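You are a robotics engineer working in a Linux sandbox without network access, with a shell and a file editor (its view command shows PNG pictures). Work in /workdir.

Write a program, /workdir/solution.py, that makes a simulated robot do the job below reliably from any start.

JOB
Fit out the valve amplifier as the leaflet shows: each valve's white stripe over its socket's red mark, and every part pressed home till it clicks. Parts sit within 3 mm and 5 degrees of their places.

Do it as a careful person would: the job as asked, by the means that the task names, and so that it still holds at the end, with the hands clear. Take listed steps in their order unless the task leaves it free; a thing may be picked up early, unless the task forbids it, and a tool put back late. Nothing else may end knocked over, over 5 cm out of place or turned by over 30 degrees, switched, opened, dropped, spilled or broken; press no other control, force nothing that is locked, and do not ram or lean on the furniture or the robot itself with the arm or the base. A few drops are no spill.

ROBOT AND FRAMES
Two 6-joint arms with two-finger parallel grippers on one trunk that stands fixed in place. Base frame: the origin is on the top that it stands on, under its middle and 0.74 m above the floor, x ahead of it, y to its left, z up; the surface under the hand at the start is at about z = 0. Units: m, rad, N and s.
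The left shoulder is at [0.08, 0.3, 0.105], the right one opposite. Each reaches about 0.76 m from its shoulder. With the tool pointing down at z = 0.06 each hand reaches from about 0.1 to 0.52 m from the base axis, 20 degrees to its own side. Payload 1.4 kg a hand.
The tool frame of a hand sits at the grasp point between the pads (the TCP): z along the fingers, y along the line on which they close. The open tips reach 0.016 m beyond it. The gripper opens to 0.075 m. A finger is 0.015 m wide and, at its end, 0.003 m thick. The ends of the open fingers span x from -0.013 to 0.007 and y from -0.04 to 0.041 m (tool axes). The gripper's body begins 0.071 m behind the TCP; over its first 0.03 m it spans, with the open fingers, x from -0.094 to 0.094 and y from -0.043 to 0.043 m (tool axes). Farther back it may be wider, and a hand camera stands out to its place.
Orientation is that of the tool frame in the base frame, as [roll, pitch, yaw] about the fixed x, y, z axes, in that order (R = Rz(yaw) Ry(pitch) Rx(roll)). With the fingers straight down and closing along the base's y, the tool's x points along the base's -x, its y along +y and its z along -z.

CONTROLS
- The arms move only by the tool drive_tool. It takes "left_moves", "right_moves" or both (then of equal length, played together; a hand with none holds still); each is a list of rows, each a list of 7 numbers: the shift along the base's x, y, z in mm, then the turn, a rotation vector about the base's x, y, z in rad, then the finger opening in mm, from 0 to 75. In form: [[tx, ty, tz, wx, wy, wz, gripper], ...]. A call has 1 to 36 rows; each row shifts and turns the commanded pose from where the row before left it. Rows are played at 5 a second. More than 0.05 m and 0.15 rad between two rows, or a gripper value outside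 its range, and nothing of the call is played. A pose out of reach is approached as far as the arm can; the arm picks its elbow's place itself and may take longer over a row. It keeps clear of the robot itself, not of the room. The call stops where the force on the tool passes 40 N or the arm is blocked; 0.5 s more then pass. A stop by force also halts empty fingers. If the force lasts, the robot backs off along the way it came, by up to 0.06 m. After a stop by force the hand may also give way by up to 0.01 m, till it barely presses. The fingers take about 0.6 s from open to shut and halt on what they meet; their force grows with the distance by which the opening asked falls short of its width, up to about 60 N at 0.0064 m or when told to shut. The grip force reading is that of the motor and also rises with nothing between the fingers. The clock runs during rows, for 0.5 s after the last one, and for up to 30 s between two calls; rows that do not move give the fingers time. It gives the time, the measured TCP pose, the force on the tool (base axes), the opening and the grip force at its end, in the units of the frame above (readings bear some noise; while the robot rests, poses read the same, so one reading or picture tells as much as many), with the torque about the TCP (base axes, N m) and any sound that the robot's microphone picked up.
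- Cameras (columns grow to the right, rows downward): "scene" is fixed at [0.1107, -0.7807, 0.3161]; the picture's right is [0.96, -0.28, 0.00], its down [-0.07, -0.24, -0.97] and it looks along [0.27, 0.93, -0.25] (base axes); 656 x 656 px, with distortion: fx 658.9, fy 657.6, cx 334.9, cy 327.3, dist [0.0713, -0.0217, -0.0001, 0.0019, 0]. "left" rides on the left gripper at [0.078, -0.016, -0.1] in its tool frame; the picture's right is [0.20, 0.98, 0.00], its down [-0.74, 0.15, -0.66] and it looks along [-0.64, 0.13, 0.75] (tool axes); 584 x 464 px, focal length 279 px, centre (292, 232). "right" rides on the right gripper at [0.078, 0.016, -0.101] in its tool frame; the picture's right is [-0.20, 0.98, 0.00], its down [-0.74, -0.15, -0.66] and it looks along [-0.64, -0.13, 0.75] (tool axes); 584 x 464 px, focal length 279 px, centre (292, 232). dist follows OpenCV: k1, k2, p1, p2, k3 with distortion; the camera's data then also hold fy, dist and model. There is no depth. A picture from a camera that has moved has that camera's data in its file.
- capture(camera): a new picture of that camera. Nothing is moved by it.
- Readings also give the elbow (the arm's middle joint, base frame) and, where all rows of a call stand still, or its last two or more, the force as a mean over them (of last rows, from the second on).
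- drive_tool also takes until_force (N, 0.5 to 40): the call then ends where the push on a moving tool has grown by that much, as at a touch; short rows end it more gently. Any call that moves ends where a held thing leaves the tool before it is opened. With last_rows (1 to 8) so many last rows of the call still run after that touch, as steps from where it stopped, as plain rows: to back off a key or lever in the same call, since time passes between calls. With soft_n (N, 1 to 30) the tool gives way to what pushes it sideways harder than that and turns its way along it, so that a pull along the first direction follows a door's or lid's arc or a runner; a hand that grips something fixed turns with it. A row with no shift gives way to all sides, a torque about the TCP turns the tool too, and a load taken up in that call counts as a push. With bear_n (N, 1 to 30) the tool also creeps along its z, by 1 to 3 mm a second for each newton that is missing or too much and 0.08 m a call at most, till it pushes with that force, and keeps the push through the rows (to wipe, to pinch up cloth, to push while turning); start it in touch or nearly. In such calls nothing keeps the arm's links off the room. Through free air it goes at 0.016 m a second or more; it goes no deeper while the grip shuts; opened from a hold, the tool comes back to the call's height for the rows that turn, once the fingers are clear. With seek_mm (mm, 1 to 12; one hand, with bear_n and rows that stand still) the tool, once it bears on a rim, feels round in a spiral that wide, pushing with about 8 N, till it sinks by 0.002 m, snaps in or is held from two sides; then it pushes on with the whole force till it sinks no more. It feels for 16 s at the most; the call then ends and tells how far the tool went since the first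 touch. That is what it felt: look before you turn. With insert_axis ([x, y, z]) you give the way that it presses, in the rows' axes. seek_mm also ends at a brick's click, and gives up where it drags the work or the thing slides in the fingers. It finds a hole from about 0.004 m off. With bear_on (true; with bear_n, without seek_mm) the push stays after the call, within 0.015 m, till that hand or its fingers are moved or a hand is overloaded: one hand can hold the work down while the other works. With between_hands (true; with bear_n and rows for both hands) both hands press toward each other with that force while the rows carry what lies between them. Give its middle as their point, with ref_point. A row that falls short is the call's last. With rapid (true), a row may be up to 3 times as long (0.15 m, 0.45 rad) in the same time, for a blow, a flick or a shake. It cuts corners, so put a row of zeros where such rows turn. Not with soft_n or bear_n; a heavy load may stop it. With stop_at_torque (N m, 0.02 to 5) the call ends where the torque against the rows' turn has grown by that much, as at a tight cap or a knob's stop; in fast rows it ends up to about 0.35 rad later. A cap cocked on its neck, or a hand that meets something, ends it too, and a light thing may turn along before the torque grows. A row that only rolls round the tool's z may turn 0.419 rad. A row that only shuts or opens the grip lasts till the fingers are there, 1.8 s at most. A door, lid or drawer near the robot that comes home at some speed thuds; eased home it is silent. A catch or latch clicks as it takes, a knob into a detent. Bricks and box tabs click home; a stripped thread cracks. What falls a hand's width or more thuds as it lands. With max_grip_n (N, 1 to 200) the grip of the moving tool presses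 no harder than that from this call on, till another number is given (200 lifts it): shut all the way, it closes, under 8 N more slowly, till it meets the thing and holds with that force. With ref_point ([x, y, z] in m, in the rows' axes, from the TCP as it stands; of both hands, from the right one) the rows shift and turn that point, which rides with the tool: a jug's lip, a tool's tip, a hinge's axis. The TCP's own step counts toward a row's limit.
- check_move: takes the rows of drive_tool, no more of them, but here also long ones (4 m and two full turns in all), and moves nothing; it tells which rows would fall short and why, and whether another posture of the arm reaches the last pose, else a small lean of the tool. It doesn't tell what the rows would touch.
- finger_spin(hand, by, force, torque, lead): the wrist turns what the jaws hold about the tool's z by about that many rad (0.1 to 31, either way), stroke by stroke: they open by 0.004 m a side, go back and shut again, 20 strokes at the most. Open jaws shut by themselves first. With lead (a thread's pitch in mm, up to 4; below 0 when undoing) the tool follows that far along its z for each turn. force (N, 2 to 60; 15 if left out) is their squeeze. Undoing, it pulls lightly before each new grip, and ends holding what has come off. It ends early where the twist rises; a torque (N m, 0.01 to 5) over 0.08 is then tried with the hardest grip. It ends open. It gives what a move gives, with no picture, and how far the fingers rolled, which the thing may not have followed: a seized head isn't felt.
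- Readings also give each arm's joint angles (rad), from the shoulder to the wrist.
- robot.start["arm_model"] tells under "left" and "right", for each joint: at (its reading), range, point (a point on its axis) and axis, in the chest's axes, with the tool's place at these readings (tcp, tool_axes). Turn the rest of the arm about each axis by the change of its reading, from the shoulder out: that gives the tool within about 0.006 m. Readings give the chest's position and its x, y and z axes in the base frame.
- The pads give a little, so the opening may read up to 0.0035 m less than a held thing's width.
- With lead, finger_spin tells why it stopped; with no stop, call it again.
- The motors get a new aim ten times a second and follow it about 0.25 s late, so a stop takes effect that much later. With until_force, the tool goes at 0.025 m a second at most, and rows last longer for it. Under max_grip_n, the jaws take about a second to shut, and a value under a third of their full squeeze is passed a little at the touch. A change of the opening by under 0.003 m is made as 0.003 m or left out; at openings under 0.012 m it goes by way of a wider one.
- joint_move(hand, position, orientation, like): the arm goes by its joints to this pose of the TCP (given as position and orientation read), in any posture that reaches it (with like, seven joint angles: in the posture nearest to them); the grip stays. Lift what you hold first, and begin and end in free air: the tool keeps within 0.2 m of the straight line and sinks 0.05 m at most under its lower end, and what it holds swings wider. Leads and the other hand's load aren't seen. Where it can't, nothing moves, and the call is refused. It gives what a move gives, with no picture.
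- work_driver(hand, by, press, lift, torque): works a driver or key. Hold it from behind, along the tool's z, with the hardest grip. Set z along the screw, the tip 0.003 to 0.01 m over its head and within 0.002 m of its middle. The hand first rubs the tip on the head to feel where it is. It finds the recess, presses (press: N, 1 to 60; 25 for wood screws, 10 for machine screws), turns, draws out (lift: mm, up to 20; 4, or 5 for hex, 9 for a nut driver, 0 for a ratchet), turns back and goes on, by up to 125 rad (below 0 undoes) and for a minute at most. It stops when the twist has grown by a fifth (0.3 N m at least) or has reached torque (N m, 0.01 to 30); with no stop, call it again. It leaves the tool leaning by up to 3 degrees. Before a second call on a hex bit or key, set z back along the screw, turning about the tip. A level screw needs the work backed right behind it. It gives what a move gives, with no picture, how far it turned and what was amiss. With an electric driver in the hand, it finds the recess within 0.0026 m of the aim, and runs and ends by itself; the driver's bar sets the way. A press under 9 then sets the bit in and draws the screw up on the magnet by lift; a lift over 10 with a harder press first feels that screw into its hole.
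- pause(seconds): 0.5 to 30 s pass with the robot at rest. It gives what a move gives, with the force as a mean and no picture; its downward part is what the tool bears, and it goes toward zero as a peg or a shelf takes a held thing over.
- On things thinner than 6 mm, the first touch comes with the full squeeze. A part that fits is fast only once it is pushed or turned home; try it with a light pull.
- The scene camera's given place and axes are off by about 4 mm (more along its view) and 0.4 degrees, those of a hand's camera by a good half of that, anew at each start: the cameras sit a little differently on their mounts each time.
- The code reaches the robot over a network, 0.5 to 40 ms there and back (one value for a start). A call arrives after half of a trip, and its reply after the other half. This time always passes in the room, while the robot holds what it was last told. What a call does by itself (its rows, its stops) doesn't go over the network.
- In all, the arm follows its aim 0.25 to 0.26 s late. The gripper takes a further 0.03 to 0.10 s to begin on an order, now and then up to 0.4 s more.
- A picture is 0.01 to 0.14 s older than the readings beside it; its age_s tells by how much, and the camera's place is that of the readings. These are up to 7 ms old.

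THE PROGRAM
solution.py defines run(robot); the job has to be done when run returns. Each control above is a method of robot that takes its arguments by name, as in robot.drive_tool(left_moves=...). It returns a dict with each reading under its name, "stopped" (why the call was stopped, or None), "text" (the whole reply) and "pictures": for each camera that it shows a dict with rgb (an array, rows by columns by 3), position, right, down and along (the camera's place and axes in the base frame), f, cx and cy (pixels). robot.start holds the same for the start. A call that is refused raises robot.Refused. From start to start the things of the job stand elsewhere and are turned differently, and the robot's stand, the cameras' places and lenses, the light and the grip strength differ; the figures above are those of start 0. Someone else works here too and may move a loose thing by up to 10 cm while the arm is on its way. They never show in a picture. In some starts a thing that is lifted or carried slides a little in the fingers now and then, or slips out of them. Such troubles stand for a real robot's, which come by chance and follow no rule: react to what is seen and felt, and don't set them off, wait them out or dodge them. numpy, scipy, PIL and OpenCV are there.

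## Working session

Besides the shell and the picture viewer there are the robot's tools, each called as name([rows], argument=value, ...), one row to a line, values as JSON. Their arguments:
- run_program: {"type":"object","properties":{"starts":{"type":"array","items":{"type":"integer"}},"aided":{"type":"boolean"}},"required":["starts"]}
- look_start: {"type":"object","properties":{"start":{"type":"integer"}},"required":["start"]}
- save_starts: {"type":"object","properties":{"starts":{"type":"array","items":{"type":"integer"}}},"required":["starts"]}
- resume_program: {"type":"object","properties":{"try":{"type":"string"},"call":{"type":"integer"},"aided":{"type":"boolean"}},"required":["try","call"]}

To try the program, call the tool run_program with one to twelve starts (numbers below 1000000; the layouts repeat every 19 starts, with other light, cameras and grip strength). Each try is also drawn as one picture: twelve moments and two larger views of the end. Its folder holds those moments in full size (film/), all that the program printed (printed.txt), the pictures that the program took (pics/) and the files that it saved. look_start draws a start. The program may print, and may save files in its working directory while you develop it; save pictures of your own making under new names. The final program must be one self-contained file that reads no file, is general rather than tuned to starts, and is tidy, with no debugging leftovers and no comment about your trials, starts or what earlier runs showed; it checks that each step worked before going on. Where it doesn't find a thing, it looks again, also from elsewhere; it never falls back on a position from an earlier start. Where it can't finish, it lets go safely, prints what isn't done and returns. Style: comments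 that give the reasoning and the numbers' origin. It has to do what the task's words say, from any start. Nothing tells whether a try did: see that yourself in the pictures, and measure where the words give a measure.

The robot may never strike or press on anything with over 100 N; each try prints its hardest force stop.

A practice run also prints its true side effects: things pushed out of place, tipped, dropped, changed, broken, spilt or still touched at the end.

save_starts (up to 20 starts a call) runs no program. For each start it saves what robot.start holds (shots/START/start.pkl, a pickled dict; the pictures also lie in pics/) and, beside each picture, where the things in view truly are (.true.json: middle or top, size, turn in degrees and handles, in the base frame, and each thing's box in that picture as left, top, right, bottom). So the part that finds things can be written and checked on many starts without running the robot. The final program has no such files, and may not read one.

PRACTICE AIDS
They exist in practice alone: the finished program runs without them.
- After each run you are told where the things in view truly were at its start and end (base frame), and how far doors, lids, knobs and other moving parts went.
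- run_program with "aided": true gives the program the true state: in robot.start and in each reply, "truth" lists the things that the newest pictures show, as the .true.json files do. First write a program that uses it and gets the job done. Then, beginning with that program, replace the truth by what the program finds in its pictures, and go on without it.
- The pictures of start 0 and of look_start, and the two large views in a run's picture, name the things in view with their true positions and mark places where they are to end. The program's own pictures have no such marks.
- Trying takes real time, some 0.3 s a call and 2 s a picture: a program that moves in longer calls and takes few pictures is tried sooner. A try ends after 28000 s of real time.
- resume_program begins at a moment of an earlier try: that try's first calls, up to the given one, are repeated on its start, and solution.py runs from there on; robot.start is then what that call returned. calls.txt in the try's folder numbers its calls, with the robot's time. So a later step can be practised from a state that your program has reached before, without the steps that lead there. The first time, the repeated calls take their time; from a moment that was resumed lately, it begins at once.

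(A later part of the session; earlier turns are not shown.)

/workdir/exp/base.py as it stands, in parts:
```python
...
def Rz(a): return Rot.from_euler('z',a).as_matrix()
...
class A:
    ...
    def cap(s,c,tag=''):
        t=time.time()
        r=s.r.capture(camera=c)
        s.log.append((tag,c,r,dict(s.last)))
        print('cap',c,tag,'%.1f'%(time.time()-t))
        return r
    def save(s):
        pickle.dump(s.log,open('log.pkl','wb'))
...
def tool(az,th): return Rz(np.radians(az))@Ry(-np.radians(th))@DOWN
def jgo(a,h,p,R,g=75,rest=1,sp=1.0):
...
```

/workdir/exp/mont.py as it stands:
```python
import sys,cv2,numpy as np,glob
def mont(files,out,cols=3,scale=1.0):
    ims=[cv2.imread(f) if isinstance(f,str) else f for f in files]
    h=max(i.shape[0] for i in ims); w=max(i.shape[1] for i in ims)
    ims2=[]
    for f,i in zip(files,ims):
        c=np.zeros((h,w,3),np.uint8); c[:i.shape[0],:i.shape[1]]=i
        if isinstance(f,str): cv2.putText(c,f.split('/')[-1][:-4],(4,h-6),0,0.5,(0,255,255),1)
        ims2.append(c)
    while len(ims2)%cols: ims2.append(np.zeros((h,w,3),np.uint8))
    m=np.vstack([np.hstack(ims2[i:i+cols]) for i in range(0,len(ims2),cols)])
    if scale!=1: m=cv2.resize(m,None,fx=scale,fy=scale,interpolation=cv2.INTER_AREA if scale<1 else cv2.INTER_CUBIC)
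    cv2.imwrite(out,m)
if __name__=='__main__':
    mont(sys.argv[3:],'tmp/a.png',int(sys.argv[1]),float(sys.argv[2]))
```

run_program(starts=[6], aided=true)

```text
start 6: the program ran to its end; ended at 89 s after 104 calls; force stops 0; side effects: none; picture: runs/004_start6/film.png
truly, at the start (base frame, m): valve amplifier middle [0.375, 0.122, 0.048], turned -119.0 degrees; large valve middle [0.459, 0.371, 0.059], turned -93.0 degrees; large valve middle [0.389, 0.375, 0.059], turned -93.0 degrees; small valve middle [0.319, 0.379, 0.044], turned -93.0 degrees; shield can middle [0.325, -0.145, 0.047], turned -90.0 degrees; valve guard middle [0.48, -0.145, 0.062], turned -90.0 degrees; valve guard middle [0.4, -0.145, 0.062], turned -90.0 degrees; volume knob middle [0.116, -0.16, 0.01], turned -113.0 degrees; balance knob middle [0.244, 0.383, 0.014], turned -93.0 degrees; valve tray middle [0.354, 0.377, 0.01], turned -93.0 degrees; teal t-shirt middle [0.369, -0.432, 0.05], its own corners (two of the hem, then the upper outer ends) [[0.326, -0.53, 0.006], [0.345, -0.498, 0.005], [0.409, -0.528, 0.035], [0.394, -0.528, 0.008]], the middle of its top edge [0.391, -0.373, 0.083], 12% lying open; washing basket middle [0.375, -0.428, 0.035], turned 180.0 degrees; guard tray middle [0.37, -0.145, 0.007], turned -90.0 degrees; amplifier leaflet middle [0.622, 0.159, 0.133], turned -90.0 degrees
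truly, at the end (base frame, m): valve amplifier middle [0.375, 0.122, 0.048], turned -119.0 degrees; large valve middle [0.459, 0.371, 0.059], turned -93.0 degrees; large valve middle [0.389, 0.375, 0.059], turned -93.0 degrees; small valve middle [0.319, 0.379, 0.044], turned -93.0 degrees; shield can middle [0.325, -0.145, 0.047], turned -90.0 degrees; valve guard middle [0.48, -0.145, 0.062], turned -90.0 degrees; valve guard middle [0.4, -0.145, 0.062], turned -90.0 degrees; balance knob middle [0.244, 0.383, 0.014], turned -93.0 degrees; valve tray middle [0.354, 0.377, 0.01], turned -93.0 degrees; teal t-shirt middle [0.369, -0.432, 0.05], its own corners (two of the hem, then the upper outer ends) [[0.326, -0.53, 0.006], [0.345, -0.498, 0.005], [0.409, -0.528, 0.035], [0.394, -0.528, 0.008]], the middle of its top edge [0.391, -0.373, 0.083], 12% lying open; washing basket middle [0.375, -0.428, 0.035], turned 180.0 degrees; guard tray middle [0.37, -0.145, 0.007], turned -90.0 degrees; amplifier leaflet middle [0.622, 0.159, 0.133], turned -90.0 degrees
9
jgo left [0.3734 0.1264 0.1363] err mm [ 0.4 -0.3  1.8] deg [ 0.43 -0.68  0.13] F [-1.0, -0.4, -1.2] stop None []
cap left amp 0.6
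jgo left [0.3935 0.1613 0.1239] err mm [ 1.1 -0.6  0.6] deg [ 0.06 -0.13  0.34] F [1.3, -0.9, 1.9] stop None []
cap left amp 0.5
jgo left [0.3137 0.1579 0.1366] err mm [ 0.7 -1.2 -0.2] deg [-0.09  0.73  0.46] F [1.3, -0.4, 0.4] stop None []
cap left amp 0.7
jgo left [0.33 0.13 0.16] err mm [-0.8  1.9 -1.1] deg [ 0.42 -0.45 -0.56] F [-0.8, 1.7, -1.0] stop None []
cap left amp 0.5
0 1
[[-0.8 -0.1  0.9  0.7  1.1  1.6  2.5  2.6  2.6  3.6]
 [ 1.9  1.6  2.   1.4  1.9  2.   1.4  1.6  1.5  0.9]
 [-1.1 -0.3 -1.  -0.7 -0.7 -0.6 -0.9 -0.9 -0.9 -1.1]]
cap left amp 0.5
0 -1
[[ 3.9  3.4  3.6  3.4  2.9  2.9  1.6  0.9  1.   0.1]
 [ 1.4  0.8  1.1  0.8  1.   1.   1.6  1.3  1.4  1.3]
 [-1.1 -1.1 -1.1 -1.2 -1.2 -1.2 -2.1 -1.6 -1.6 -1.1]]
cap left amp 0.5
1 1
[[ 0.2  0.5  0.4  0.1  0.2  0.2  0.2 -0.2  0.3  0.4]
 [ 1.5  2.2  2.3  2.5  2.8  2.8  2.8  3.5  4.5  5.2]
 [-1.  -1.8 -1.6 -2.3 -1.9 -1.9 -1.9 -1.3 -1.4 -1.7]]
cap left amp 0.5
1 -1
[[ 0.6  0.2  0.3  0.1 -0.1 -0.2 -0.2 -0.9 -0.9 -0.9]
 [ 5.6  5.   5.1  4.9  4.6  4.5  4.5  3.5  3.4  2.7]
 [-1.6 -1.5 -1.5 -1.5 -1.5 -1.4 -1.5 -1.7 -1.6 -0.9]]
cap left amp 0.8
2 1
[[-0.8 -0.5 -0.5 -0.5 -0.5 -0.3 -0.3 -0.3 -0.8 -0.8]
 [ 2.7  2.1  2.2  2.1  2.1  1.9  1.9  1.7  2.1  2.1]
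 [-1.   0.   0.5  0.8  0.8  2.5  2.5  3.2  3.6  3.6]]
cap left amp 0.6
2 -1
[[-0.6 -0.3 -0.3 -0.6  0.1  0.1  0.   0.6 -0.4 -0.1]
 [ 2.2  2.2  2.2  1.8  1.7  1.7  1.6  2.6  2.1  2. ]
 [ 3.4  3.4  3.4  3.4  3.3  3.3  2.6  2.5  2.   1.3]]
cap left amp 0.6
jgo left [0.3  0.25 0.2 ] err mm [ 1.  -3.9 -1.3] deg [-0.36 -0.51 -0.51] F [0.0, -0.3, 2.2] stop None []
jgo left [0.3702 0.3484 0.144 ] err mm [-0.7  1.2  2.1] deg [-0.44  0.22 -0.11] F [-0.2, 1.0, 0.0] stop None []
cap left valves 0.8
jgo left [0.366  0.3203 0.1278] err mm [ 1.3  0.8 -0.4] deg [-0.46 -0.33  0.53] F [-0.3, 0.3, -0.1] stop None []
cap left valves 0.7
jgo left [0.296  0.3243 0.1078] err mm [-0.3  1.7 -1.9] deg [ 0.14  0.64 -0.27] F [0.4, 0.1, -0.1] stop None []
cap left valves 0.9
jgo left [0.3016 0.3758 0.1284] err mm [-2.3 -1.6 -2.9] deg [ 0.22 -0.04  0.56] F [0.2, -0.2, -1.5] stop None []
cap left valves 0.8
jgo left [0.2672 0.3974 0.0712] err mm [ 0.6 -1.   2.2] deg [-0.06 -0.45 -0.09] F [0.6, 0.3, 0.2] stop None []
cap left valves 0.6
jgo left [0.2379 0.3836 0.0777] err mm [1.2 2.  1. ] deg [-0.17 -0.11 -0.08] F [-0.3, 0.5, 0.4] stop None []
cap left valves 0.9
```

```bash
cd /workdir; F=(runs/004_start6/pics/*_left.png); echo ${#F[@]}; python3 exp/mont.py 3 1 ${F[@]: -6}; cp tmp/a.png tmp/b.png;  python3 exp/mont.py 3 1 ${F[@]:1:9}; grep -c . runs/004_start6/printed.txt; grep UNRE runs/004_start6/printed.txt
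```

```text
25
68
```

View /workdir/tmp/a.png

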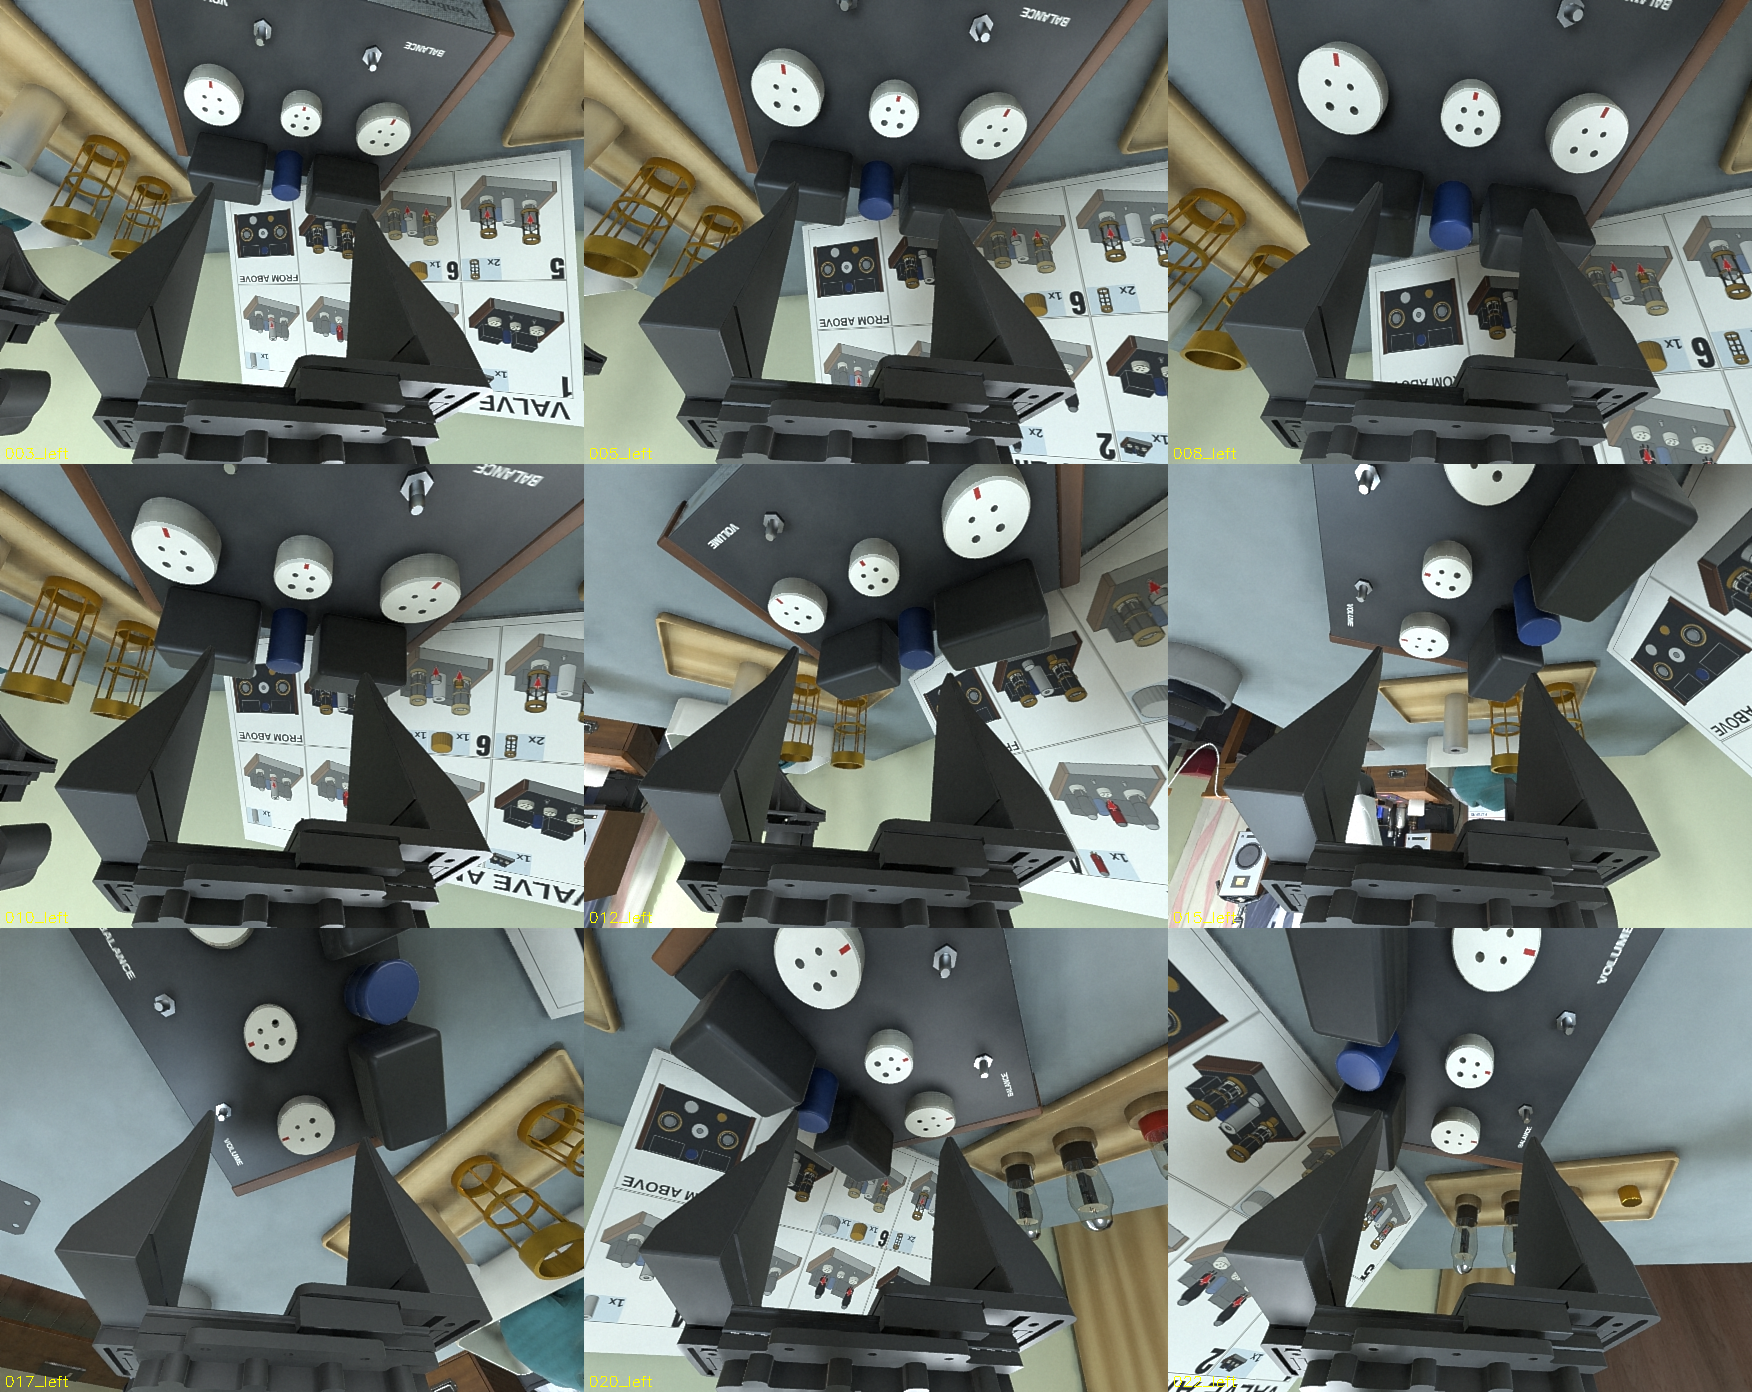

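View /workdir/tmp/b.png

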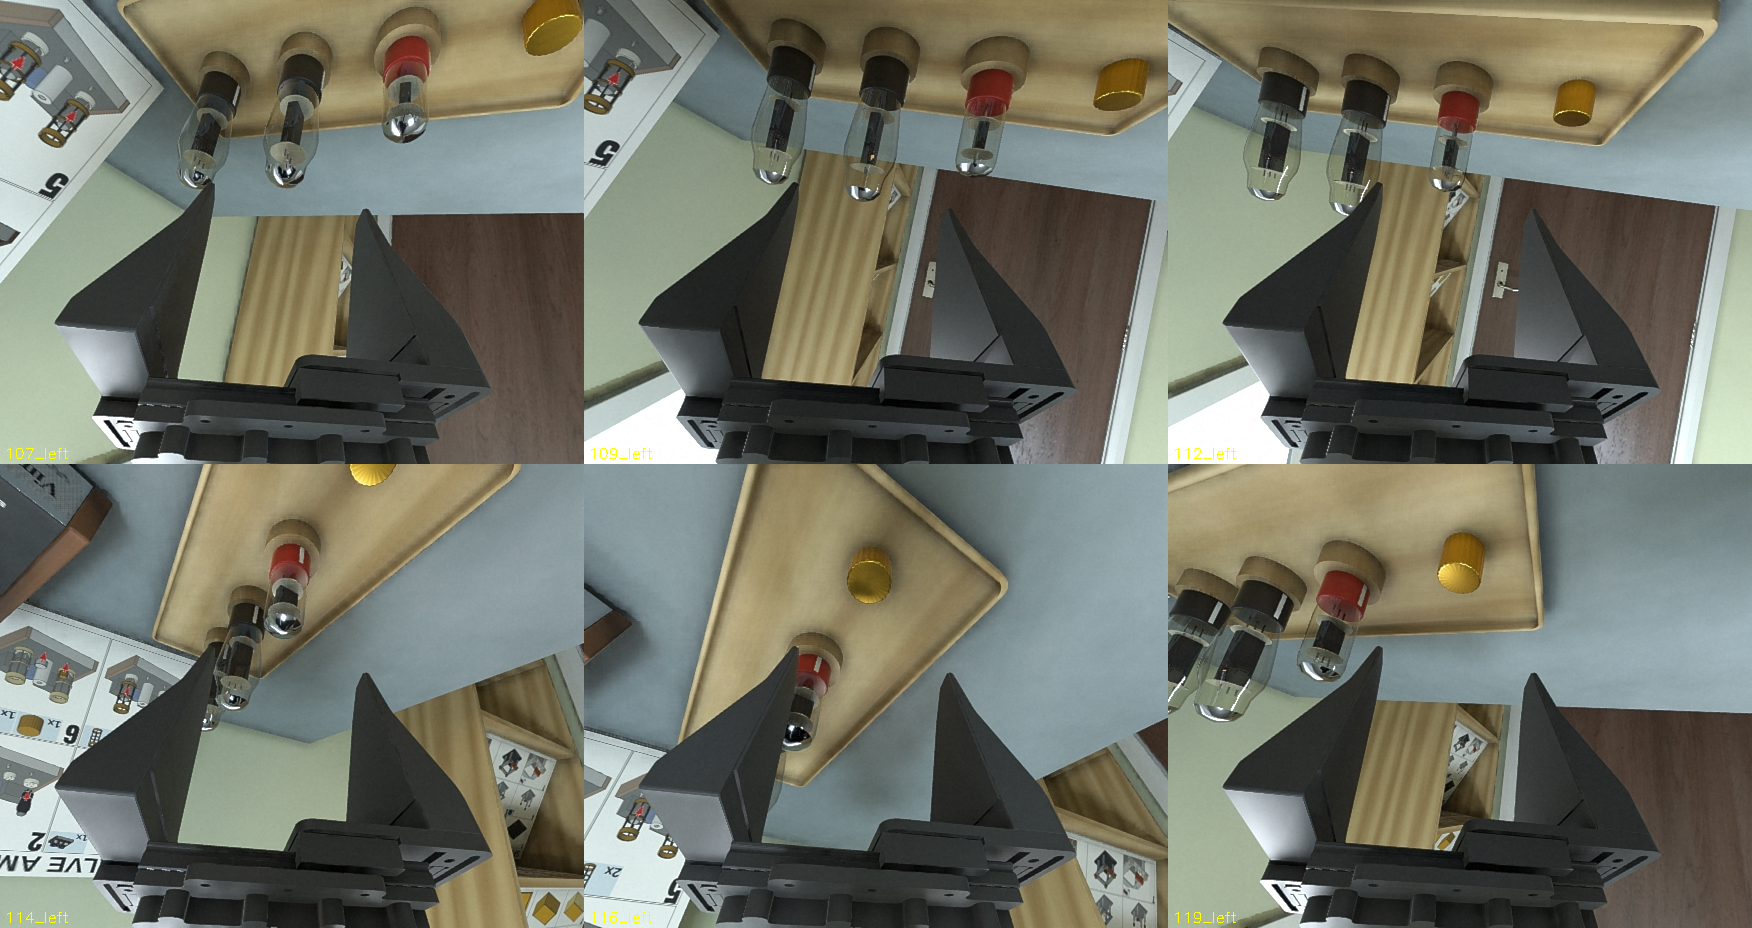

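```bash
cd /workdir; cat > exp/ba.py <<'EOF'
import sys; sys.path.insert(0,'exp')
from base import *
import cv2
from scipy.optimize import least_squares
np.set_printoptions(precision=4,suppress=True,linewidth=200)
L=pickle.load(open('runs/004_start6/log.pkl','rb'))
Ra=Rz(np.radians(-119)); ta=np.array([0.375,0.122,0])
def cam(pic): return np.array([pic['right'],pic['down'],pic['along']]).T,np.array(pic['position'])
def sockets(rgb):
    g=rgb.astype(np.float32); mn=g.min(2); gray=g.mean(2)
    m=(mn>150).astype(np.uint8)
    cs,hier=cv2.findContours(m,cv2.RETR_CCOMP,cv2.CHAIN_APPROX_NONE)
    out=[]
    for i,c in enumerate(cs):
        if hier[0][i][3]>=0 or not 500<cv2.contourArea(c)<8000: continue
        kids=[cs[j] for j in range(len(cs)) if hier[0][j][3]==i and cv2.contourArea(cs[j])>5]
        holes=[];red=[]
        for k in kids:
            mk=np.zeros(m.shape,np.uint8); cv2.drawContours(mk,[k],0,1,-1); core=mk.astype(bool)
            mk=cv2.dilate(mk,np.ones((3,3),np.uint8)).astype(bool)
            ys,xs=np.nonzero(mk); v=g[ys,xs,1]; w=np.clip(np.percentile(v,85)-v,0,None); w=np.minimum(w,0.7*w.max())
            cen=np.array([(xs*w).sum(),(ys*w).sum()])/w.sum()
            (red if (g[core][:,0]-g[core][:,1]).mean()>15 else holes).append(cen)
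        if len(holes)==4 and len(red)==1: out.append((np.array(holes),red[0]))
    return out
def back(pic,uv,z):
    R,t=cam(pic); d=R@np.array([(uv[0]-pic['cx'])/pic['f'],(uv[1]-pic['cy'])/pic['f'],1]); p=t+d*(z-t[2])/d[2]; return Ra.T@(p-ta)
obs=[];pics=[]
for tag,c,r,last in L:
    if tag!='amp': continue
    pic=r['pictures'][c]; S=sockets(pic['rgb']); o=[]
    for holes,red in S:
        H=np.array([back(pic,h,0.062) for h in holes]); cen=H.mean(0); s=int(np.round(cen[0]/0.07))+1
        for h,P in zip(holes,H):
            o.append((s*5+int(P[0]>cen[0])+2*int(P[1]>cen[1]),h))
        o.append((s*5+4,red))
    print(len(S),[np.round(back(pic,h.mean(0),0.062)*1000) for h,_ in S])
    if len(S)>=2: obs.append(o); pics.append(pic)
P0=np.zeros((15,3))
for j in range(15): P0[j]=np.mean([back(pic,uv,0.062) for o,pic in zip(obs,pics) for i,uv in o if i==j],0)
def res(x,prior=1):
    P=x[:45].reshape(15,3); f,cx,cy,k1=x[45:49]; out=[]
    for n,(o,pic) in enumerate(zip(obs,pics)):
        R,t=cam(pic); d=x[49+6*n:55+6*n]; R=Rot.from_rotvec(d[3:]).as_matrix()@R; t=t+d[:3]
        X=((P[[i for i,_ in o]]@Ra.T+ta)-t)@R; u=X[:,:2]/X[:,2:]; u=u*(1+k1*(u**2).sum(1))[:,None]
        out+= [(u*f+[cx,cy]-np.array([uv for _,uv in o])).ravel(), d[:3]/0.01*0.1,d[3:]/0.05*0.1]
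    out.append((P[:,2]-P[:,2].mean())*1000)
    return np.concatenate(out)
x0=np.r_[P0.ravel(),279.1,292,232,0,np.zeros(6*len(obs))]
s=least_squares(res,x0,x_scale='jac',loss='soft_l1',f_scale=0.3)
print('rms',np.sqrt(np.mean(s.fun**2)),s.x[45:49]); print(s.x[:45].reshape(15,3)*1000)
D=s.x[49:].reshape(-1,6); print(np.c_[D[:,:3]*1000,np.degrees(D[:,3:])].round(2))
EOF
python3 exp/ba.py
```

```text
3 [array([-72., -13.,  62.]), array([ -6., -11.,  62.]), array([ 60., -10.,  62.])]
3 [array([-75.,  -8.,  62.]), array([-7., -6., 62.]), array([60., -5., 62.])]
2 [array([-6., -3., 62.]), array([63., -1., 62.])]
2 [array([-4., -9., 62.]), array([61., -7., 62.])]
3 [array([61., -8., 62.]), array([ -5., -10.,  62.]), array([-72., -11.,  62.])]
2 [array([ 63., -10.,  62.]), array([ -5., -11.,  62.])]
1 [array([-11.,  -9.,  62.])]
2 [array([-10.,  -5.,  62.]), array([57., -3., 62.])]
1 [array([-11.,  -6.,  62.])]
2 [array([-72.,  -6.,  62.]), array([-5., -5., 62.])]
2 [array([ -4., -24.,  62.]), array([ 57., -21.,  62.])]
3 [array([-73., -12.,  62.]), array([ -7., -10.,  62.]), array([59., -9., 62.])]
3 [array([-75., -12.,  62.]), array([ -8., -10.,  62.]), array([58., -8., 62.])]
3 [array([-74., -12.,  62.]), array([ -7., -10.,  62.]), array([59., -9., 62.])]
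2 [array([ -9., -10.,  62.]), array([58., -9., 62.])]
3 [array([-73., -12.,  62.]), array([ -7., -10.,  62.]), array([60., -9., 62.])]
3 [array([-74., -12.,  62.]), array([ -7., -10.,  62.]), array([59., -9., 62.])]
3 [array([-74., -12.,  62.]), array([ -7., -10.,  62.]), array([59., -9., 62.])]
rms 0.06428765824889072 [281.406  293.402  226.7887   0.0078]
[[-81.5295  -5.1956  63.7535]
 [-70.6549  -5.0201  63.7892]
 [-82.5081   6.356   63.7192]
 [-70.1044   6.6494  63.6998]
 [-75.8725 -16.629   63.6944]
 [-12.5721  -2.9662  63.7617]
 [ -3.3726  -2.767   63.7722]
 [-13.4949   6.9195  63.6603]
 [ -2.9449   7.1029  63.6942]
 [ -7.7922 -10.9589  63.7269]
 [ 54.3572  -2.3776  63.7694]
 [ 65.0376  -2.0993  63.7583]
 [ 53.2251   9.1248  63.6885]
 [ 65.4626   9.4227  63.6929]
 [ 60.0236 -13.4986  63.7487]]
[[ 0.58 -0.54  0.26 -0.31 -1.48  0.2 ]
 [-0.91  1.23 -2.87 -0.81 -1.87 -0.17]
 [-1.34  2.22 -3.52 -0.57 -1.71 -0.01]
 [ 0.31  2.17 -0.02 -0.38 -2.05 -0.07]
 [ 2.6   3.02 -0.64 -0.31 -2.8  -0.11]
 [ 4.72  2.09  2.91 -0.42 -4.04 -0.03]
 [-2.41 -1.55 -0.3  -1.99 -1.42 -0.2 ]
 [-8.8   0.78  3.12 -1.43 -4.43 -0.22]
 [ 0.83 -1.09  3.44  0.11 -1.75  0.09]
 [ 0.94 -1.07 -0.31 -0.47 -1.28  0.22]
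 [-0.28 -1.41 -0.72 -0.56 -1.45  0.02]
 [-0.32 -0.39 -1.68 -0.74 -1.69  0.2 ]
 [ 1.14 -2.39  1.04 -0.27 -0.92 -0.09]
 [ 1.19 -0.29 -0.03 -0.53 -1.17  0.1 ]
 [ 0.69 -1.23 -0.5  -0.49 -1.35  0.21]
 [ 0.75 -1.54 -0.17 -0.46 -1.25  0.2 ]]
```

```bash
cd /workdir; cat >> exp/ba.py <<'EOF'
def geo(g):
    sp,a1,a2,y1,y2,ym,b1,b2,c1,c2,cm=g
    P=[]
    for s in (-1,0,1):
        A1,A2,Y1,Y2,YM=(a1,a2,y1,y2,ym) if s else (b1,b2,c1,c2,cm)
        P+=[[s*sp-A1,Y1],[s*sp+A1,Y1],[s*sp-A2,Y2],[s*sp+A2,Y2],[s*sp,YM]]
    return np.c_[np.array(P)/1000,np.full(15,0.062)]
for K in ([279.1,291.5,231.5,0],[279.1,292,232,0],None):
    def res2(x):
        P=geo(np.r_[68,x[:10]]); f,cx,cy,k1=K or x[10:14]; out=[]
        for n,(o,pic) in enumerate(zip(obs,pics)):
            R,t=cam(pic); d=x[14+6*n:20+6*n]; R=Rot.from_rotvec(d[3:]).as_matrix()@R; t=t+d[:3]
            X=((P[[i for i,_ in o]]@Ra.T+ta)-t)@R; u=X[:,:2]/X[:,2:]; u=u*(1+k1*(u**2).sum(1))[:,None]
            out+= [(u*f+[cx,cy]-np.array([uv for _,uv in o])).ravel(), d[:3]/0.01*0.01,d[3:]/0.05*0.01]
        out.append([(x[2]+x[3])*10]); out.append((x[10:14]-[279,292,232,0])*1e-5)
        return np.concatenate(out)
    s=least_squares(res2,np.r_[5.4,6.1,-5.8,5.8,-17,4.6,5.3,-5,5,-13,279.1,292,232,0,np.zeros(6*len(obs))],x_scale='jac')
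    print(K,'rms',np.sqrt(np.mean(s.fun**2)),s.x[:14])
    if K and K[1]==291.5:
        out=[]
        for n,pic in enumerate(pics):
            R,t=cam(pic); d=s.x[14+6*n:20+6*n]; R=Rot.from_rotvec(d[3:]).as_matrix()@R; t=t+d[:3]
            out.append((pic['rgb'],Ra.T@R,Ra.T@(t-ta)))
        pickle.dump(out,open('tmp/amp_views.pkl','wb'))
EOF
python3 exp/ba.py | tail -3
cat > exp/ortho.py <<'EOF'
import sys; sys.path.insert(0,'exp')
import pickle,cv2,numpy as np
from mont import mont
V=pickle.load(open('tmp/amp_views.pkl','rb'))
z=float(sys.argv[1]); ims=[]
S=3.5
xs=(np.arange(int(250*S))/S-125)/1000; ys=(100-np.arange(int(200*S))/S)/1000
X,Y=np.meshgrid(xs,ys); P=np.stack([X,Y,np.full_like(X,z)],-1)
for i in map(int,sys.argv[2:]):
    rgb,R,t=V[i]; C=(P-t)@R; u=(C[...,0]/C[...,2]*279.1+291.5).astype(np.float32); v=(C[...,1]/C[...,2]*279.1+231.5).astype(np.float32)
    im=cv2.remap(rgb[...,::-1],u,v,cv2.INTER_CUBIC); im=((im/255.)**0.7*255).astype(np.uint8)
    for x in range(-120,121,20): cv2.line(im,(int((x+125)*S),0),(int((x+125)*S),8),(0,255,255)); cv2.putText(im,str(x),(int((x+125)*S)-10,20),0,0.35,(0,255,255))
    for y in range(-80,81,20): cv2.putText(im,str(y),(0,int((100-y)*S)+3),0,0.35,(0,255,255))
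    for x in range(-120,121,20):
        for y in range(-80,81,20): cv2.circle(im,(int((x+125)*S),int((100-y)*S)),1,(0,255,255))
    ims.append(im)
mont(ims,'tmp/a.png',2)
EOF
python3 exp/ortho.py 0.048 0 4 5 6
```

```text
[279.1, 291.5, 231.5, 0] rms 0.07200821944204455 [  5.3961   6.1866  -5.8066   5.8066 -17.2523   4.6055   5.2832  -4.9187   4.9801 -13.086  279.     292.     232.      -0.    ]
[279.1, 292, 232, 0] rms 0.07340969474385 [  5.3944   6.185   -5.8067   5.8067 -17.2514   4.6072   5.2852  -4.9192   4.9843 -13.0899 279.     292.     232.      -0.    ]
None rms 0.0708331867489606 [  5.3986   6.1882  -5.8138   5.8138 -17.2783   4.6047   5.2817  -4.9226   4.9811 -13.0964 278.5179 291.5537 228.3195  -0.0001]
```

View /workdir/tmp/a.png

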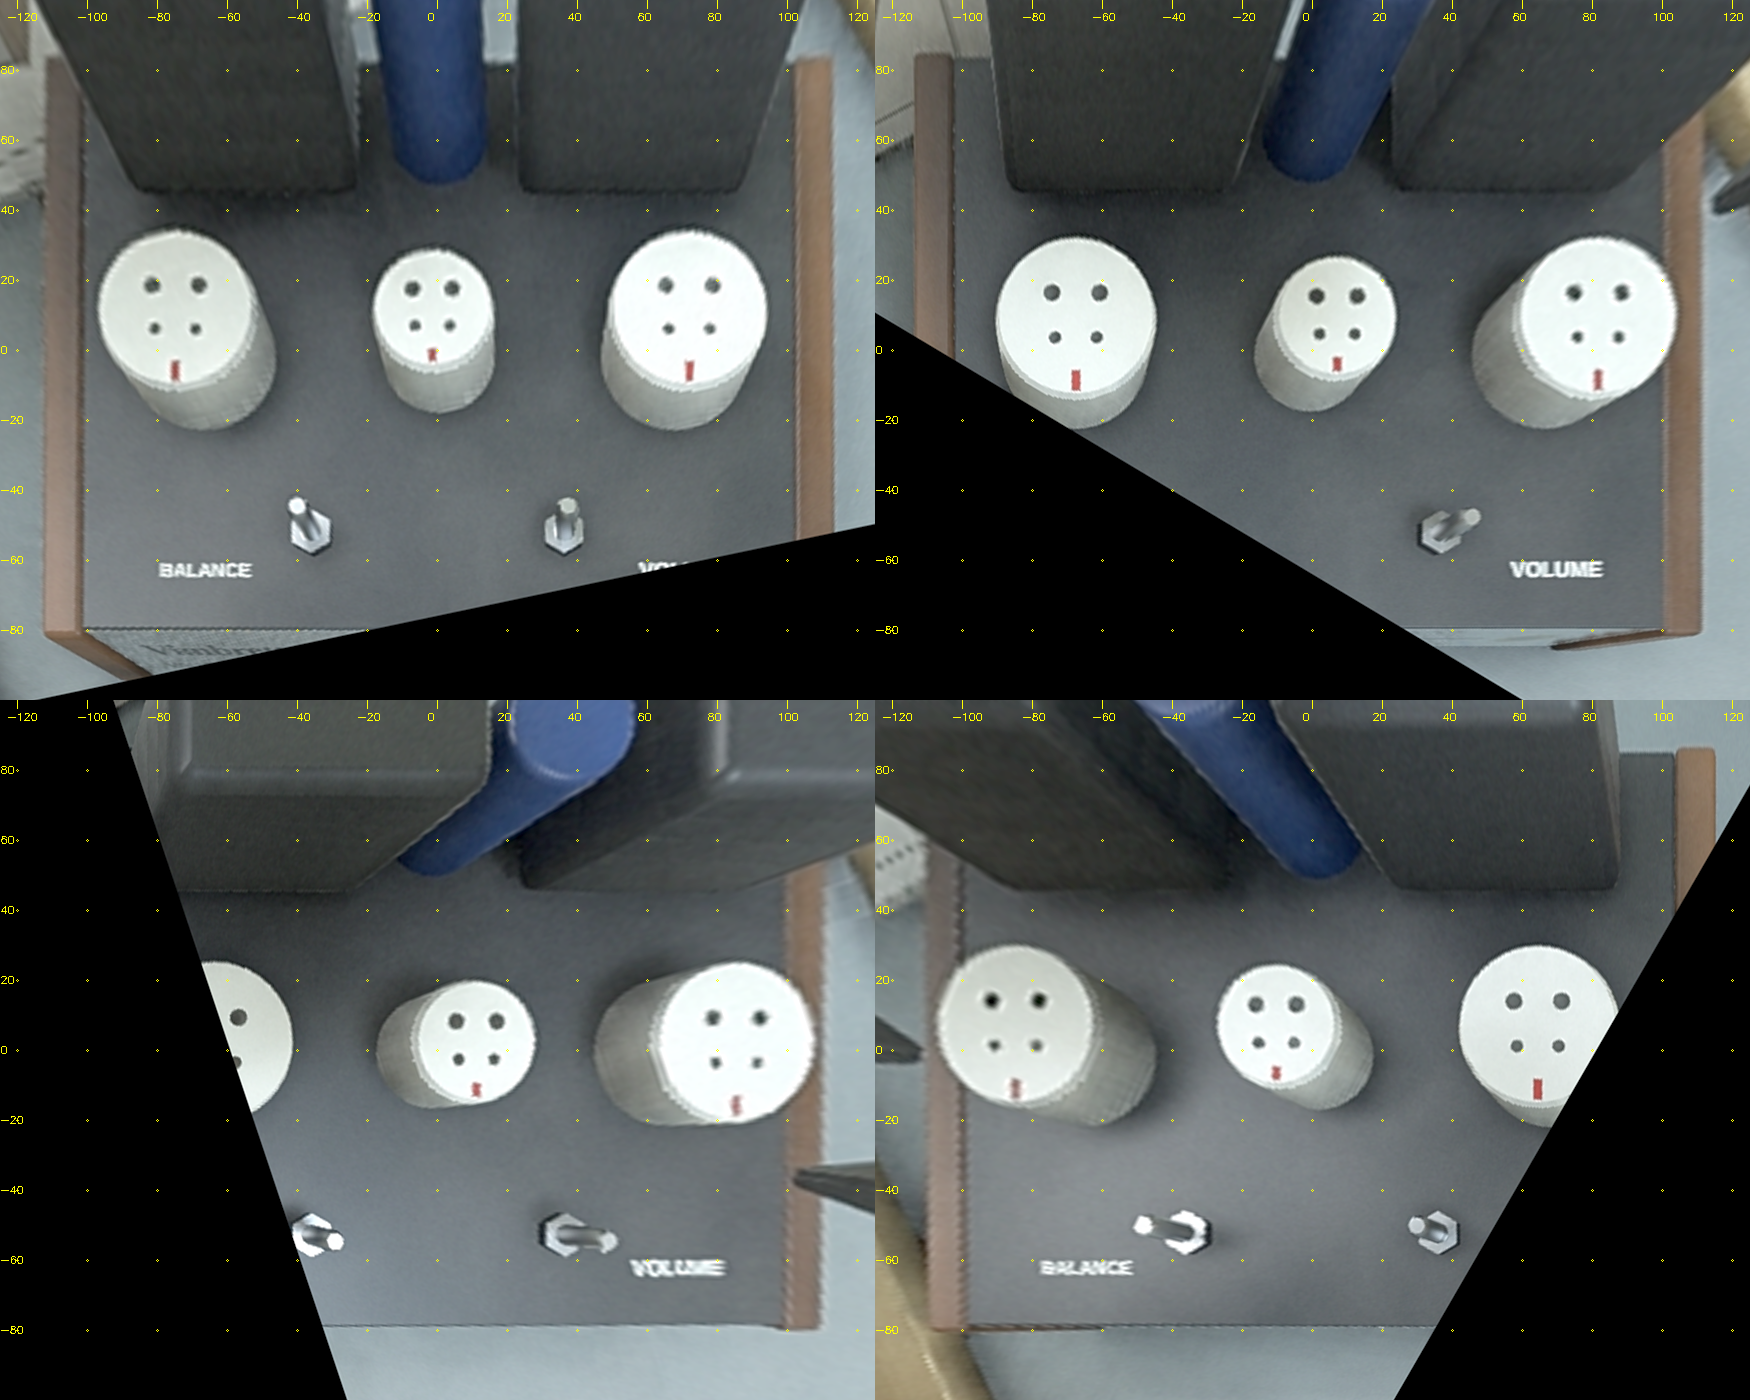

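```bash
cd /workdir; cat >> exp/base.py <<'EOF'
def look(a,h,tgt,dist,az,th,tag,up=0.4):
    R=tool(az,th); sg=1 if h=='left' else -1
    al=R@np.array([-0.64,0.13*sg,0.75]); dn=R@np.array([-0.74,0.15*sg,-0.66])
    d=al-up*dn; d/=np.linalg.norm(d)
    p=np.array(tgt)-d*dist-R@np.array([0.078,-0.016*sg,-0.1])
    if jgo(a,h,p,R) is not None: a.cap(h,tag)
EOF
cat exp/base.py > solution.py; cat >> solution.py <<'EOF'
def run(robot):
    a=A(robot)
    h='right'
    jgo(a,h,[0.36,-0.22,0.22],tool(0,25))
    G=[0.387,-0.243,0.06]
    for tgt,dist,az,th in [(G,0.22,0,20),(G,0.2,0,0),(G,0.24,-50,20),(G,0.22,-70,35),(G,0.22,-70,50),(G,0.2,-60,-10)]:
        look(a,h,tgt,dist,az,th,'guards')
    jgo(a,h,[0.33,-0.22,0.2],tool(0,25))
    for tgt,dist,az,th in [([0.316,-0.25,0.045],0.22,0,20),([0.316,-0.25,0.045],0.22,-50,35),([0.251,-0.255,0.02],0.2,-40,10),([0.251,-0.255,0.02],0.17,-60,20)]:
        look(a,h,tgt,dist,az,th,'can')
    jgo(a,h,[0.3,-0.18,0.16],tool(0,10))
    jgo(a,h,[0.25,-0.12,0.14],tool(0,0))
    jgo(a,'left',[0.33,0.25,0.18],tool(-20,20))
    look(a,'left',[0.25,-0.12,0.2],0.27,-80,45,'grip',0.3)
    for az in (45,90,135,-45):
        jgo(a,h,[0.25,-0.12,0.14],tool(az,0)); a.cap('left','grip')
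    jgo(a,h,[0.25,-0.12,0.14],tool(90,0),g=30,rest=4); a.cap('left','grip'); a.cap('right','g30')
    jgo(a,h,[0.25,-0.12,0.14],tool(90,0),g=0,rest=4); a.cap('left','grip'); a.cap('right','g0')
    a.save()
EOF
```

```text
(no output)
```

run_program(starts=[9], aided=true)

```text
start 9: the program ran to its end; ended at 41 s after 35 calls; force stops 0; side effects: none; picture: runs/005_start9/film.png
truly, at the start (base frame, m): valve amplifier middle [0.374, 0.005, 0.048], turned 8.0 degrees; large valve middle [0.452, 0.305, 0.059], turned -94.0 degrees; large valve middle [0.382, 0.309, 0.059], turned -94.0 degrees; small valve middle [0.312, 0.314, 0.044], turned -94.0 degrees; shield can middle [0.316, -0.25, 0.047], turned -85.0 degrees; valve guard middle [0.471, -0.237, 0.062], turned -85.0 degrees; valve guard middle [0.387, -0.243, 0.062], turned -90.0 degrees; volume knob middle [0.251, -0.255, 0.014], turned -85.0 degrees; balance knob middle [0.237, 0.318, 0.014], turned -94.0 degrees; valve tray middle [0.347, 0.312, 0.01], turned -94.0 degrees; guard tray middle [0.361, -0.246, 0.007], turned -85.0 degrees; teal t-shirt middle [0.369, -0.532, 0.05], its own corners (two of the hem, then the upper outer ends) [[0.326, -0.63, 0.006], [0.345, -0.598, 0.005], [0.409, -0.628, 0.035], [0.394, -0.628, 0.008]], the middle of its top edge [0.391, -0.473, 0.083], 12% lying open; washing basket middle [0.375, -0.528, 0.035], turned 180.0 degrees; amplifier leaflet middle [0.625, 0.03, 0.133], turned -90.0 degrees
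truly, at the end (base frame, m): valve amplifier middle [0.374, 0.005, 0.048], turned 8.0 degrees; large valve middle [0.452, 0.305, 0.059], turned -94.0 degrees; large valve middle [0.382, 0.309, 0.059], turned -94.0 degrees; shield can middle [0.316, -0.25, 0.047], turned -85.0 degrees; valve guard middle [0.471, -0.237, 0.062], turned -85.0 degrees; valve guard middle [0.387, -0.243, 0.062], turned -90.0 degrees; volume knob middle [0.251, -0.255, 0.014], turned -85.0 degrees; balance knob middle [0.237, 0.318, 0.014], turned -94.0 degrees; guard tray middle [0.361, -0.246, 0.007], turned -85.0 degrees; amplifier leaflet middle [0.625, 0.03, 0.133], turned -90.0 degrees; valve tray middle [0.347, 0.312, 0.01], turned -94.0 degrees; teal t-shirt middle [0.369, -0.532, 0.05], its own corners (two of the hem, then the upper outer ends) [[0.326, -0.63, 0.006], [0.345, -0.598, 0.005], [0.409, -0.628, 0.035], [0.394, -0.628, 0.008]], the middle of its top edge [0.391, -0.473, 0.083], 12% lying open; washing basket middle [0.375, -0.528, 0.035], turned 180.0 degrees
-0.2108  0.1795] err mm [ 1.3  0.8 -1.3] deg [0.08 0.18 0.09] F [0.5, 0.2, 0.1] stop None []
cap right guards 1.6
UNREACHABLE [ 0.36637841 -0.19116212  0.15266713] [ 2.49784393  1.79702055  1.40573638 -0.02355962  0.93540576  0.27913301]
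UNREACHABLE [ 0.35882527 -0.17041005  0.13507662] [ 2.32086677  1.66352719  1.39767007 -0.16457868  0.73247654 -0.02701727]
UNREACHABLE [ 0.39900576 -0.26970069  0.14523146] [ 2.49705405  1.61378199  1.20419186 -0.02150201  1.39299601  1.10553387]
jgo right [ 0.33 -0.22  0.2 ] err mm [-1.1 -1.5  0. ] deg [ 0.19  0.02 -0.29] F [-1.0, -0.1, -1.5] stop None []
jgo right [ 0.2861 -0.2516  0.1489] err mm [ 1.7 -0.7  1.5] deg [-0.09 -0.17  0.06] F [-0.1, 0.6, 0.0] stop None []
cap right can 0.5
jgo right [ 0.2789 -0.2083  0.1377] err mm [-2.   0.7 -2.1] deg [0.15 0.16 0.27] F [0.8, -0.9, 0.2] stop None []
cap right can 0.8
jgo right [ 0.2477 -0.2561  0.1101] err mm [0.2 0.3 2.2] deg [-0.27 -0.18 -0.04] F [1.1, 1.0, 2.0] stop None []
cap right can 0.6
jgo right [ 0.2474 -0.2586  0.085 ] err mm [-0.4 -1.1 -0.9] deg [ 0.5  -0.06 -0.09] F [0.1, 0.1, -0.5] stop None []
cap right can 0.7
jgo right [ 0.3  -0.18  0.16] err mm [ 0.2 -1.4 -1.4] deg [-0.43 -0.31 -0.4 ] F [-0.7, 0.0, -1.2] stop None []
jgo right [ 0.25 -0.12  0.14] err mm [0.4 1.3 1.2] deg [0.21 0.12 0.78] F [-1.2, -1.4, -0.3] stop None []
jgo left [0.33 0.25 0.18] err mm [ 0.7  2.8 -0.7] deg [0.11 0.39 0.59] F [-0.3, 0.4, 0.2] stop None []
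jgo left [0.2223 0.0021 0.2818] err mm [ 0.5 -1.1 -3.4] deg [-0.07 -0.16  0.13] F [-0.2, 0.4, -1.2] stop None []
cap left grip 0.8
jgo right [ 0.25 -0.12  0.14] err mm [-1.1 -0.5 -0.1] deg [ 0.03  0.27 -0.56] F [-0.1, -0.5, -1.7] stop None []
cap left grip 0.5
jgo right [ 0.25 -0.12  0.14] err mm [ 2.1 -1.1 -2.2] deg [-0.4   0.1  -3.22] F [2.3, 1.1, 0.8] stop None []
cap left grip 0.5
jgo right [ 0.25 -0.12  0.14] err mm [ 2.2 -1.3 -2.3] deg [ -0.53  -0.1  -48.22] F [1.9, 0.3, 0.2] stop None ['right hand out of reach, approached as far as the arm can']
cap left grip 0.7
jgo right [ 0.25 -0.12  0.14] err mm [-0.5  2.6  1.7] deg [-0.59 -0.15  1.59] F [0.6, 0.9, -0.2] stop None []
cap left grip 0.5
jgo right [ 0.25 -0.12  0.14] err mm [-0.1 -5.1  0. ] deg [-0.29  0.1  -1.56] F [-0.4, -1.4, 0.2] stop None []
cap left grip 0.7
cap right g30 0.5
jgo right [ 0.25 -0.12  0.14] err mm [ 0. -5.  0.] deg [-0.29  0.1  -1.5 ] F [1.3, -1.6, 0.3] stop None ['right hand out of reach, approached as far as the arm can']
cap left grip 0.5
cap right g0 0.3
```

```bash
cd /workdir; python3 -c "
import pickle
L=pickle.load(open('runs/005_start9/log.pkl','rb'))
for tag,c,r,last in L:
    print(tag,c,last['right_joint angles'],[(k,v) for k,v in last.items() if 'reach' in k or 'allow' in k])
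"; F=(runs/005_start9/pics/0[0-9][0-9]_{left,right}.png); ls runs/005_start9/pics/*.png | tr '\n' ' '; python3 - <<'EOF'
import sys; sys.path.insert(0,'exp')
from mont import mont
import pickle,cv2
L=pickle.load(open('runs/005_start9/log.pkl','rb'))
mont([r['pictures'][c]['rgb'][::-1,::-1,::-1] for tag,c,r,last in L if tag=='grip'],'tmp/a.png',3)
mont([r['pictures'][c]['rgb'][::-1,::-1,::-1] for tag,c,r,last in L if tag!='grip'],'tmp/b.png',3)
EOF
```

```text
guards right [0.195, -0.033, 0.0, 1.703, 1.126, 1.644, 0.183] [("right joints allow a turn about the tool's z of", [1.92, -2.269])]
guards right [0.141, 0.475, 0.0, 1.134, 1.531, 1.569, 0.138] [("right joints allow a turn about the tool's z of", [1.92, -2.269])]
guards right [0.335, 0.126, 0.0, 1.461, 1.428, 1.894, 1.185] [("right joints allow a turn about the tool's z of", [0.873, -3.491])]
can right [0.222, -0.298, 0.0, 1.974, 1.122, 1.648, 0.208] [("right joints allow a turn about the tool's z of", [1.92, -2.443])]
can right [0.654, -0.188, 0.0, 1.972, 1.323, 2.178, 1.511] [("right joints allow a turn about the tool's z of", [0.524, -3.84])]
can right [0.176, -0.304, 0.0, 2.114, 1.216, 1.709, 0.866] [("right joints allow a turn about the tool's z of", [1.222, -3.316])]
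can right [0.284, -0.353, 0.0, 2.257, 1.148, 1.902, 1.319] [("right joints allow a turn about the tool's z of", [0.698, -3.84])]
grip left [0.658, 0.093, 0.0, 1.663, 1.382, 1.567, 0.644] [("left joints allow a turn about the tool's z of", [1.745, -2.443])]
grip left [0.761, 0.127, 0.0, 1.63, 1.388, 1.567, -0.014] [("right joints allow a turn about the tool's z of", [2.094, -0.698])]
grip left [0.853, 0.096, 0.0, 1.676, 1.377, 1.573, -0.661] [("right joints allow a turn about the tool's z of", [2.967, 0.0])]
grip left [0.853, 0.098, 0.0, 1.676, 1.377, 1.574, -0.66] [('right hand out of reach, approached as far as the arm can', 'row 1 (row 1: the arm would meet the other arm; short by 0.001 m and 0.105 rad)'), ("right joints allow a turn about the tool's z of", [2.967, 0.0])]
grip left [0.609, -0.009, 0.0, 1.768, 1.386, 1.581, 1.368] [("right joints allow a turn about the tool's z of", [0.524, -2.094])]
grip left [0.853, 0.077, 0.0, 1.688, 1.384, 1.573, -0.689] [("right joints allow a turn about the tool's z of", [2.967, 0.0])]
g30 right [0.853, 0.077, 0.0, 1.688, 1.384, 1.573, -0.689] [("right joints allow a turn about the tool's z of", [2.967, 0.0])]
grip left [0.853, 0.075, 0.0, 1.688, 1.382, 1.573, -0.691] [('right hand out of reach, approached as far as the arm can', 'row 1 (row 1: the arm would meet the other arm; short by 0.005 m and 0.035 rad)'), ("right joints allow a turn about the tool's z of", [2.967, 0.0])]
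g0 right [0.853, 0.075, 0.0, 1.688, 1.382, 1.573, -0.691] [('right hand out of reach, approached as far as the arm can', 'row 1 (row 1: the arm would meet the other arm; short by 0.005 m and 0.035 rad)'), ("right joints allow a turn about the tool's z of", [2.967, 0.0])]
runs/005_start9/pics/000_left.png runs/005_start9/pics/000_right.png runs/005_start9/pics/000_scene.png runs/005_start9/pics/003_right.png runs/005_start9/pics/005_right.png runs/005_start9/pics/008_right.png runs/005_start9/pics/011_right.png runs/005_start9/pics/014_right.png runs/005_start9/pics/016_right.png runs/005_start9/pics/018_right.png runs/005_start9/pics/025_left.png runs/005_start9/pics/027_left.png runs/005_start9/pics/029_left.png runs/005_start9/pics/032_left.png runs/005_start9/pics/034_left.png runs/005_start9/pics/037_left.png runs/005_start9/pics/038_right.png runs/005_start9/pics/040_left.png runs/005_start9/pics/041_right.png 
```

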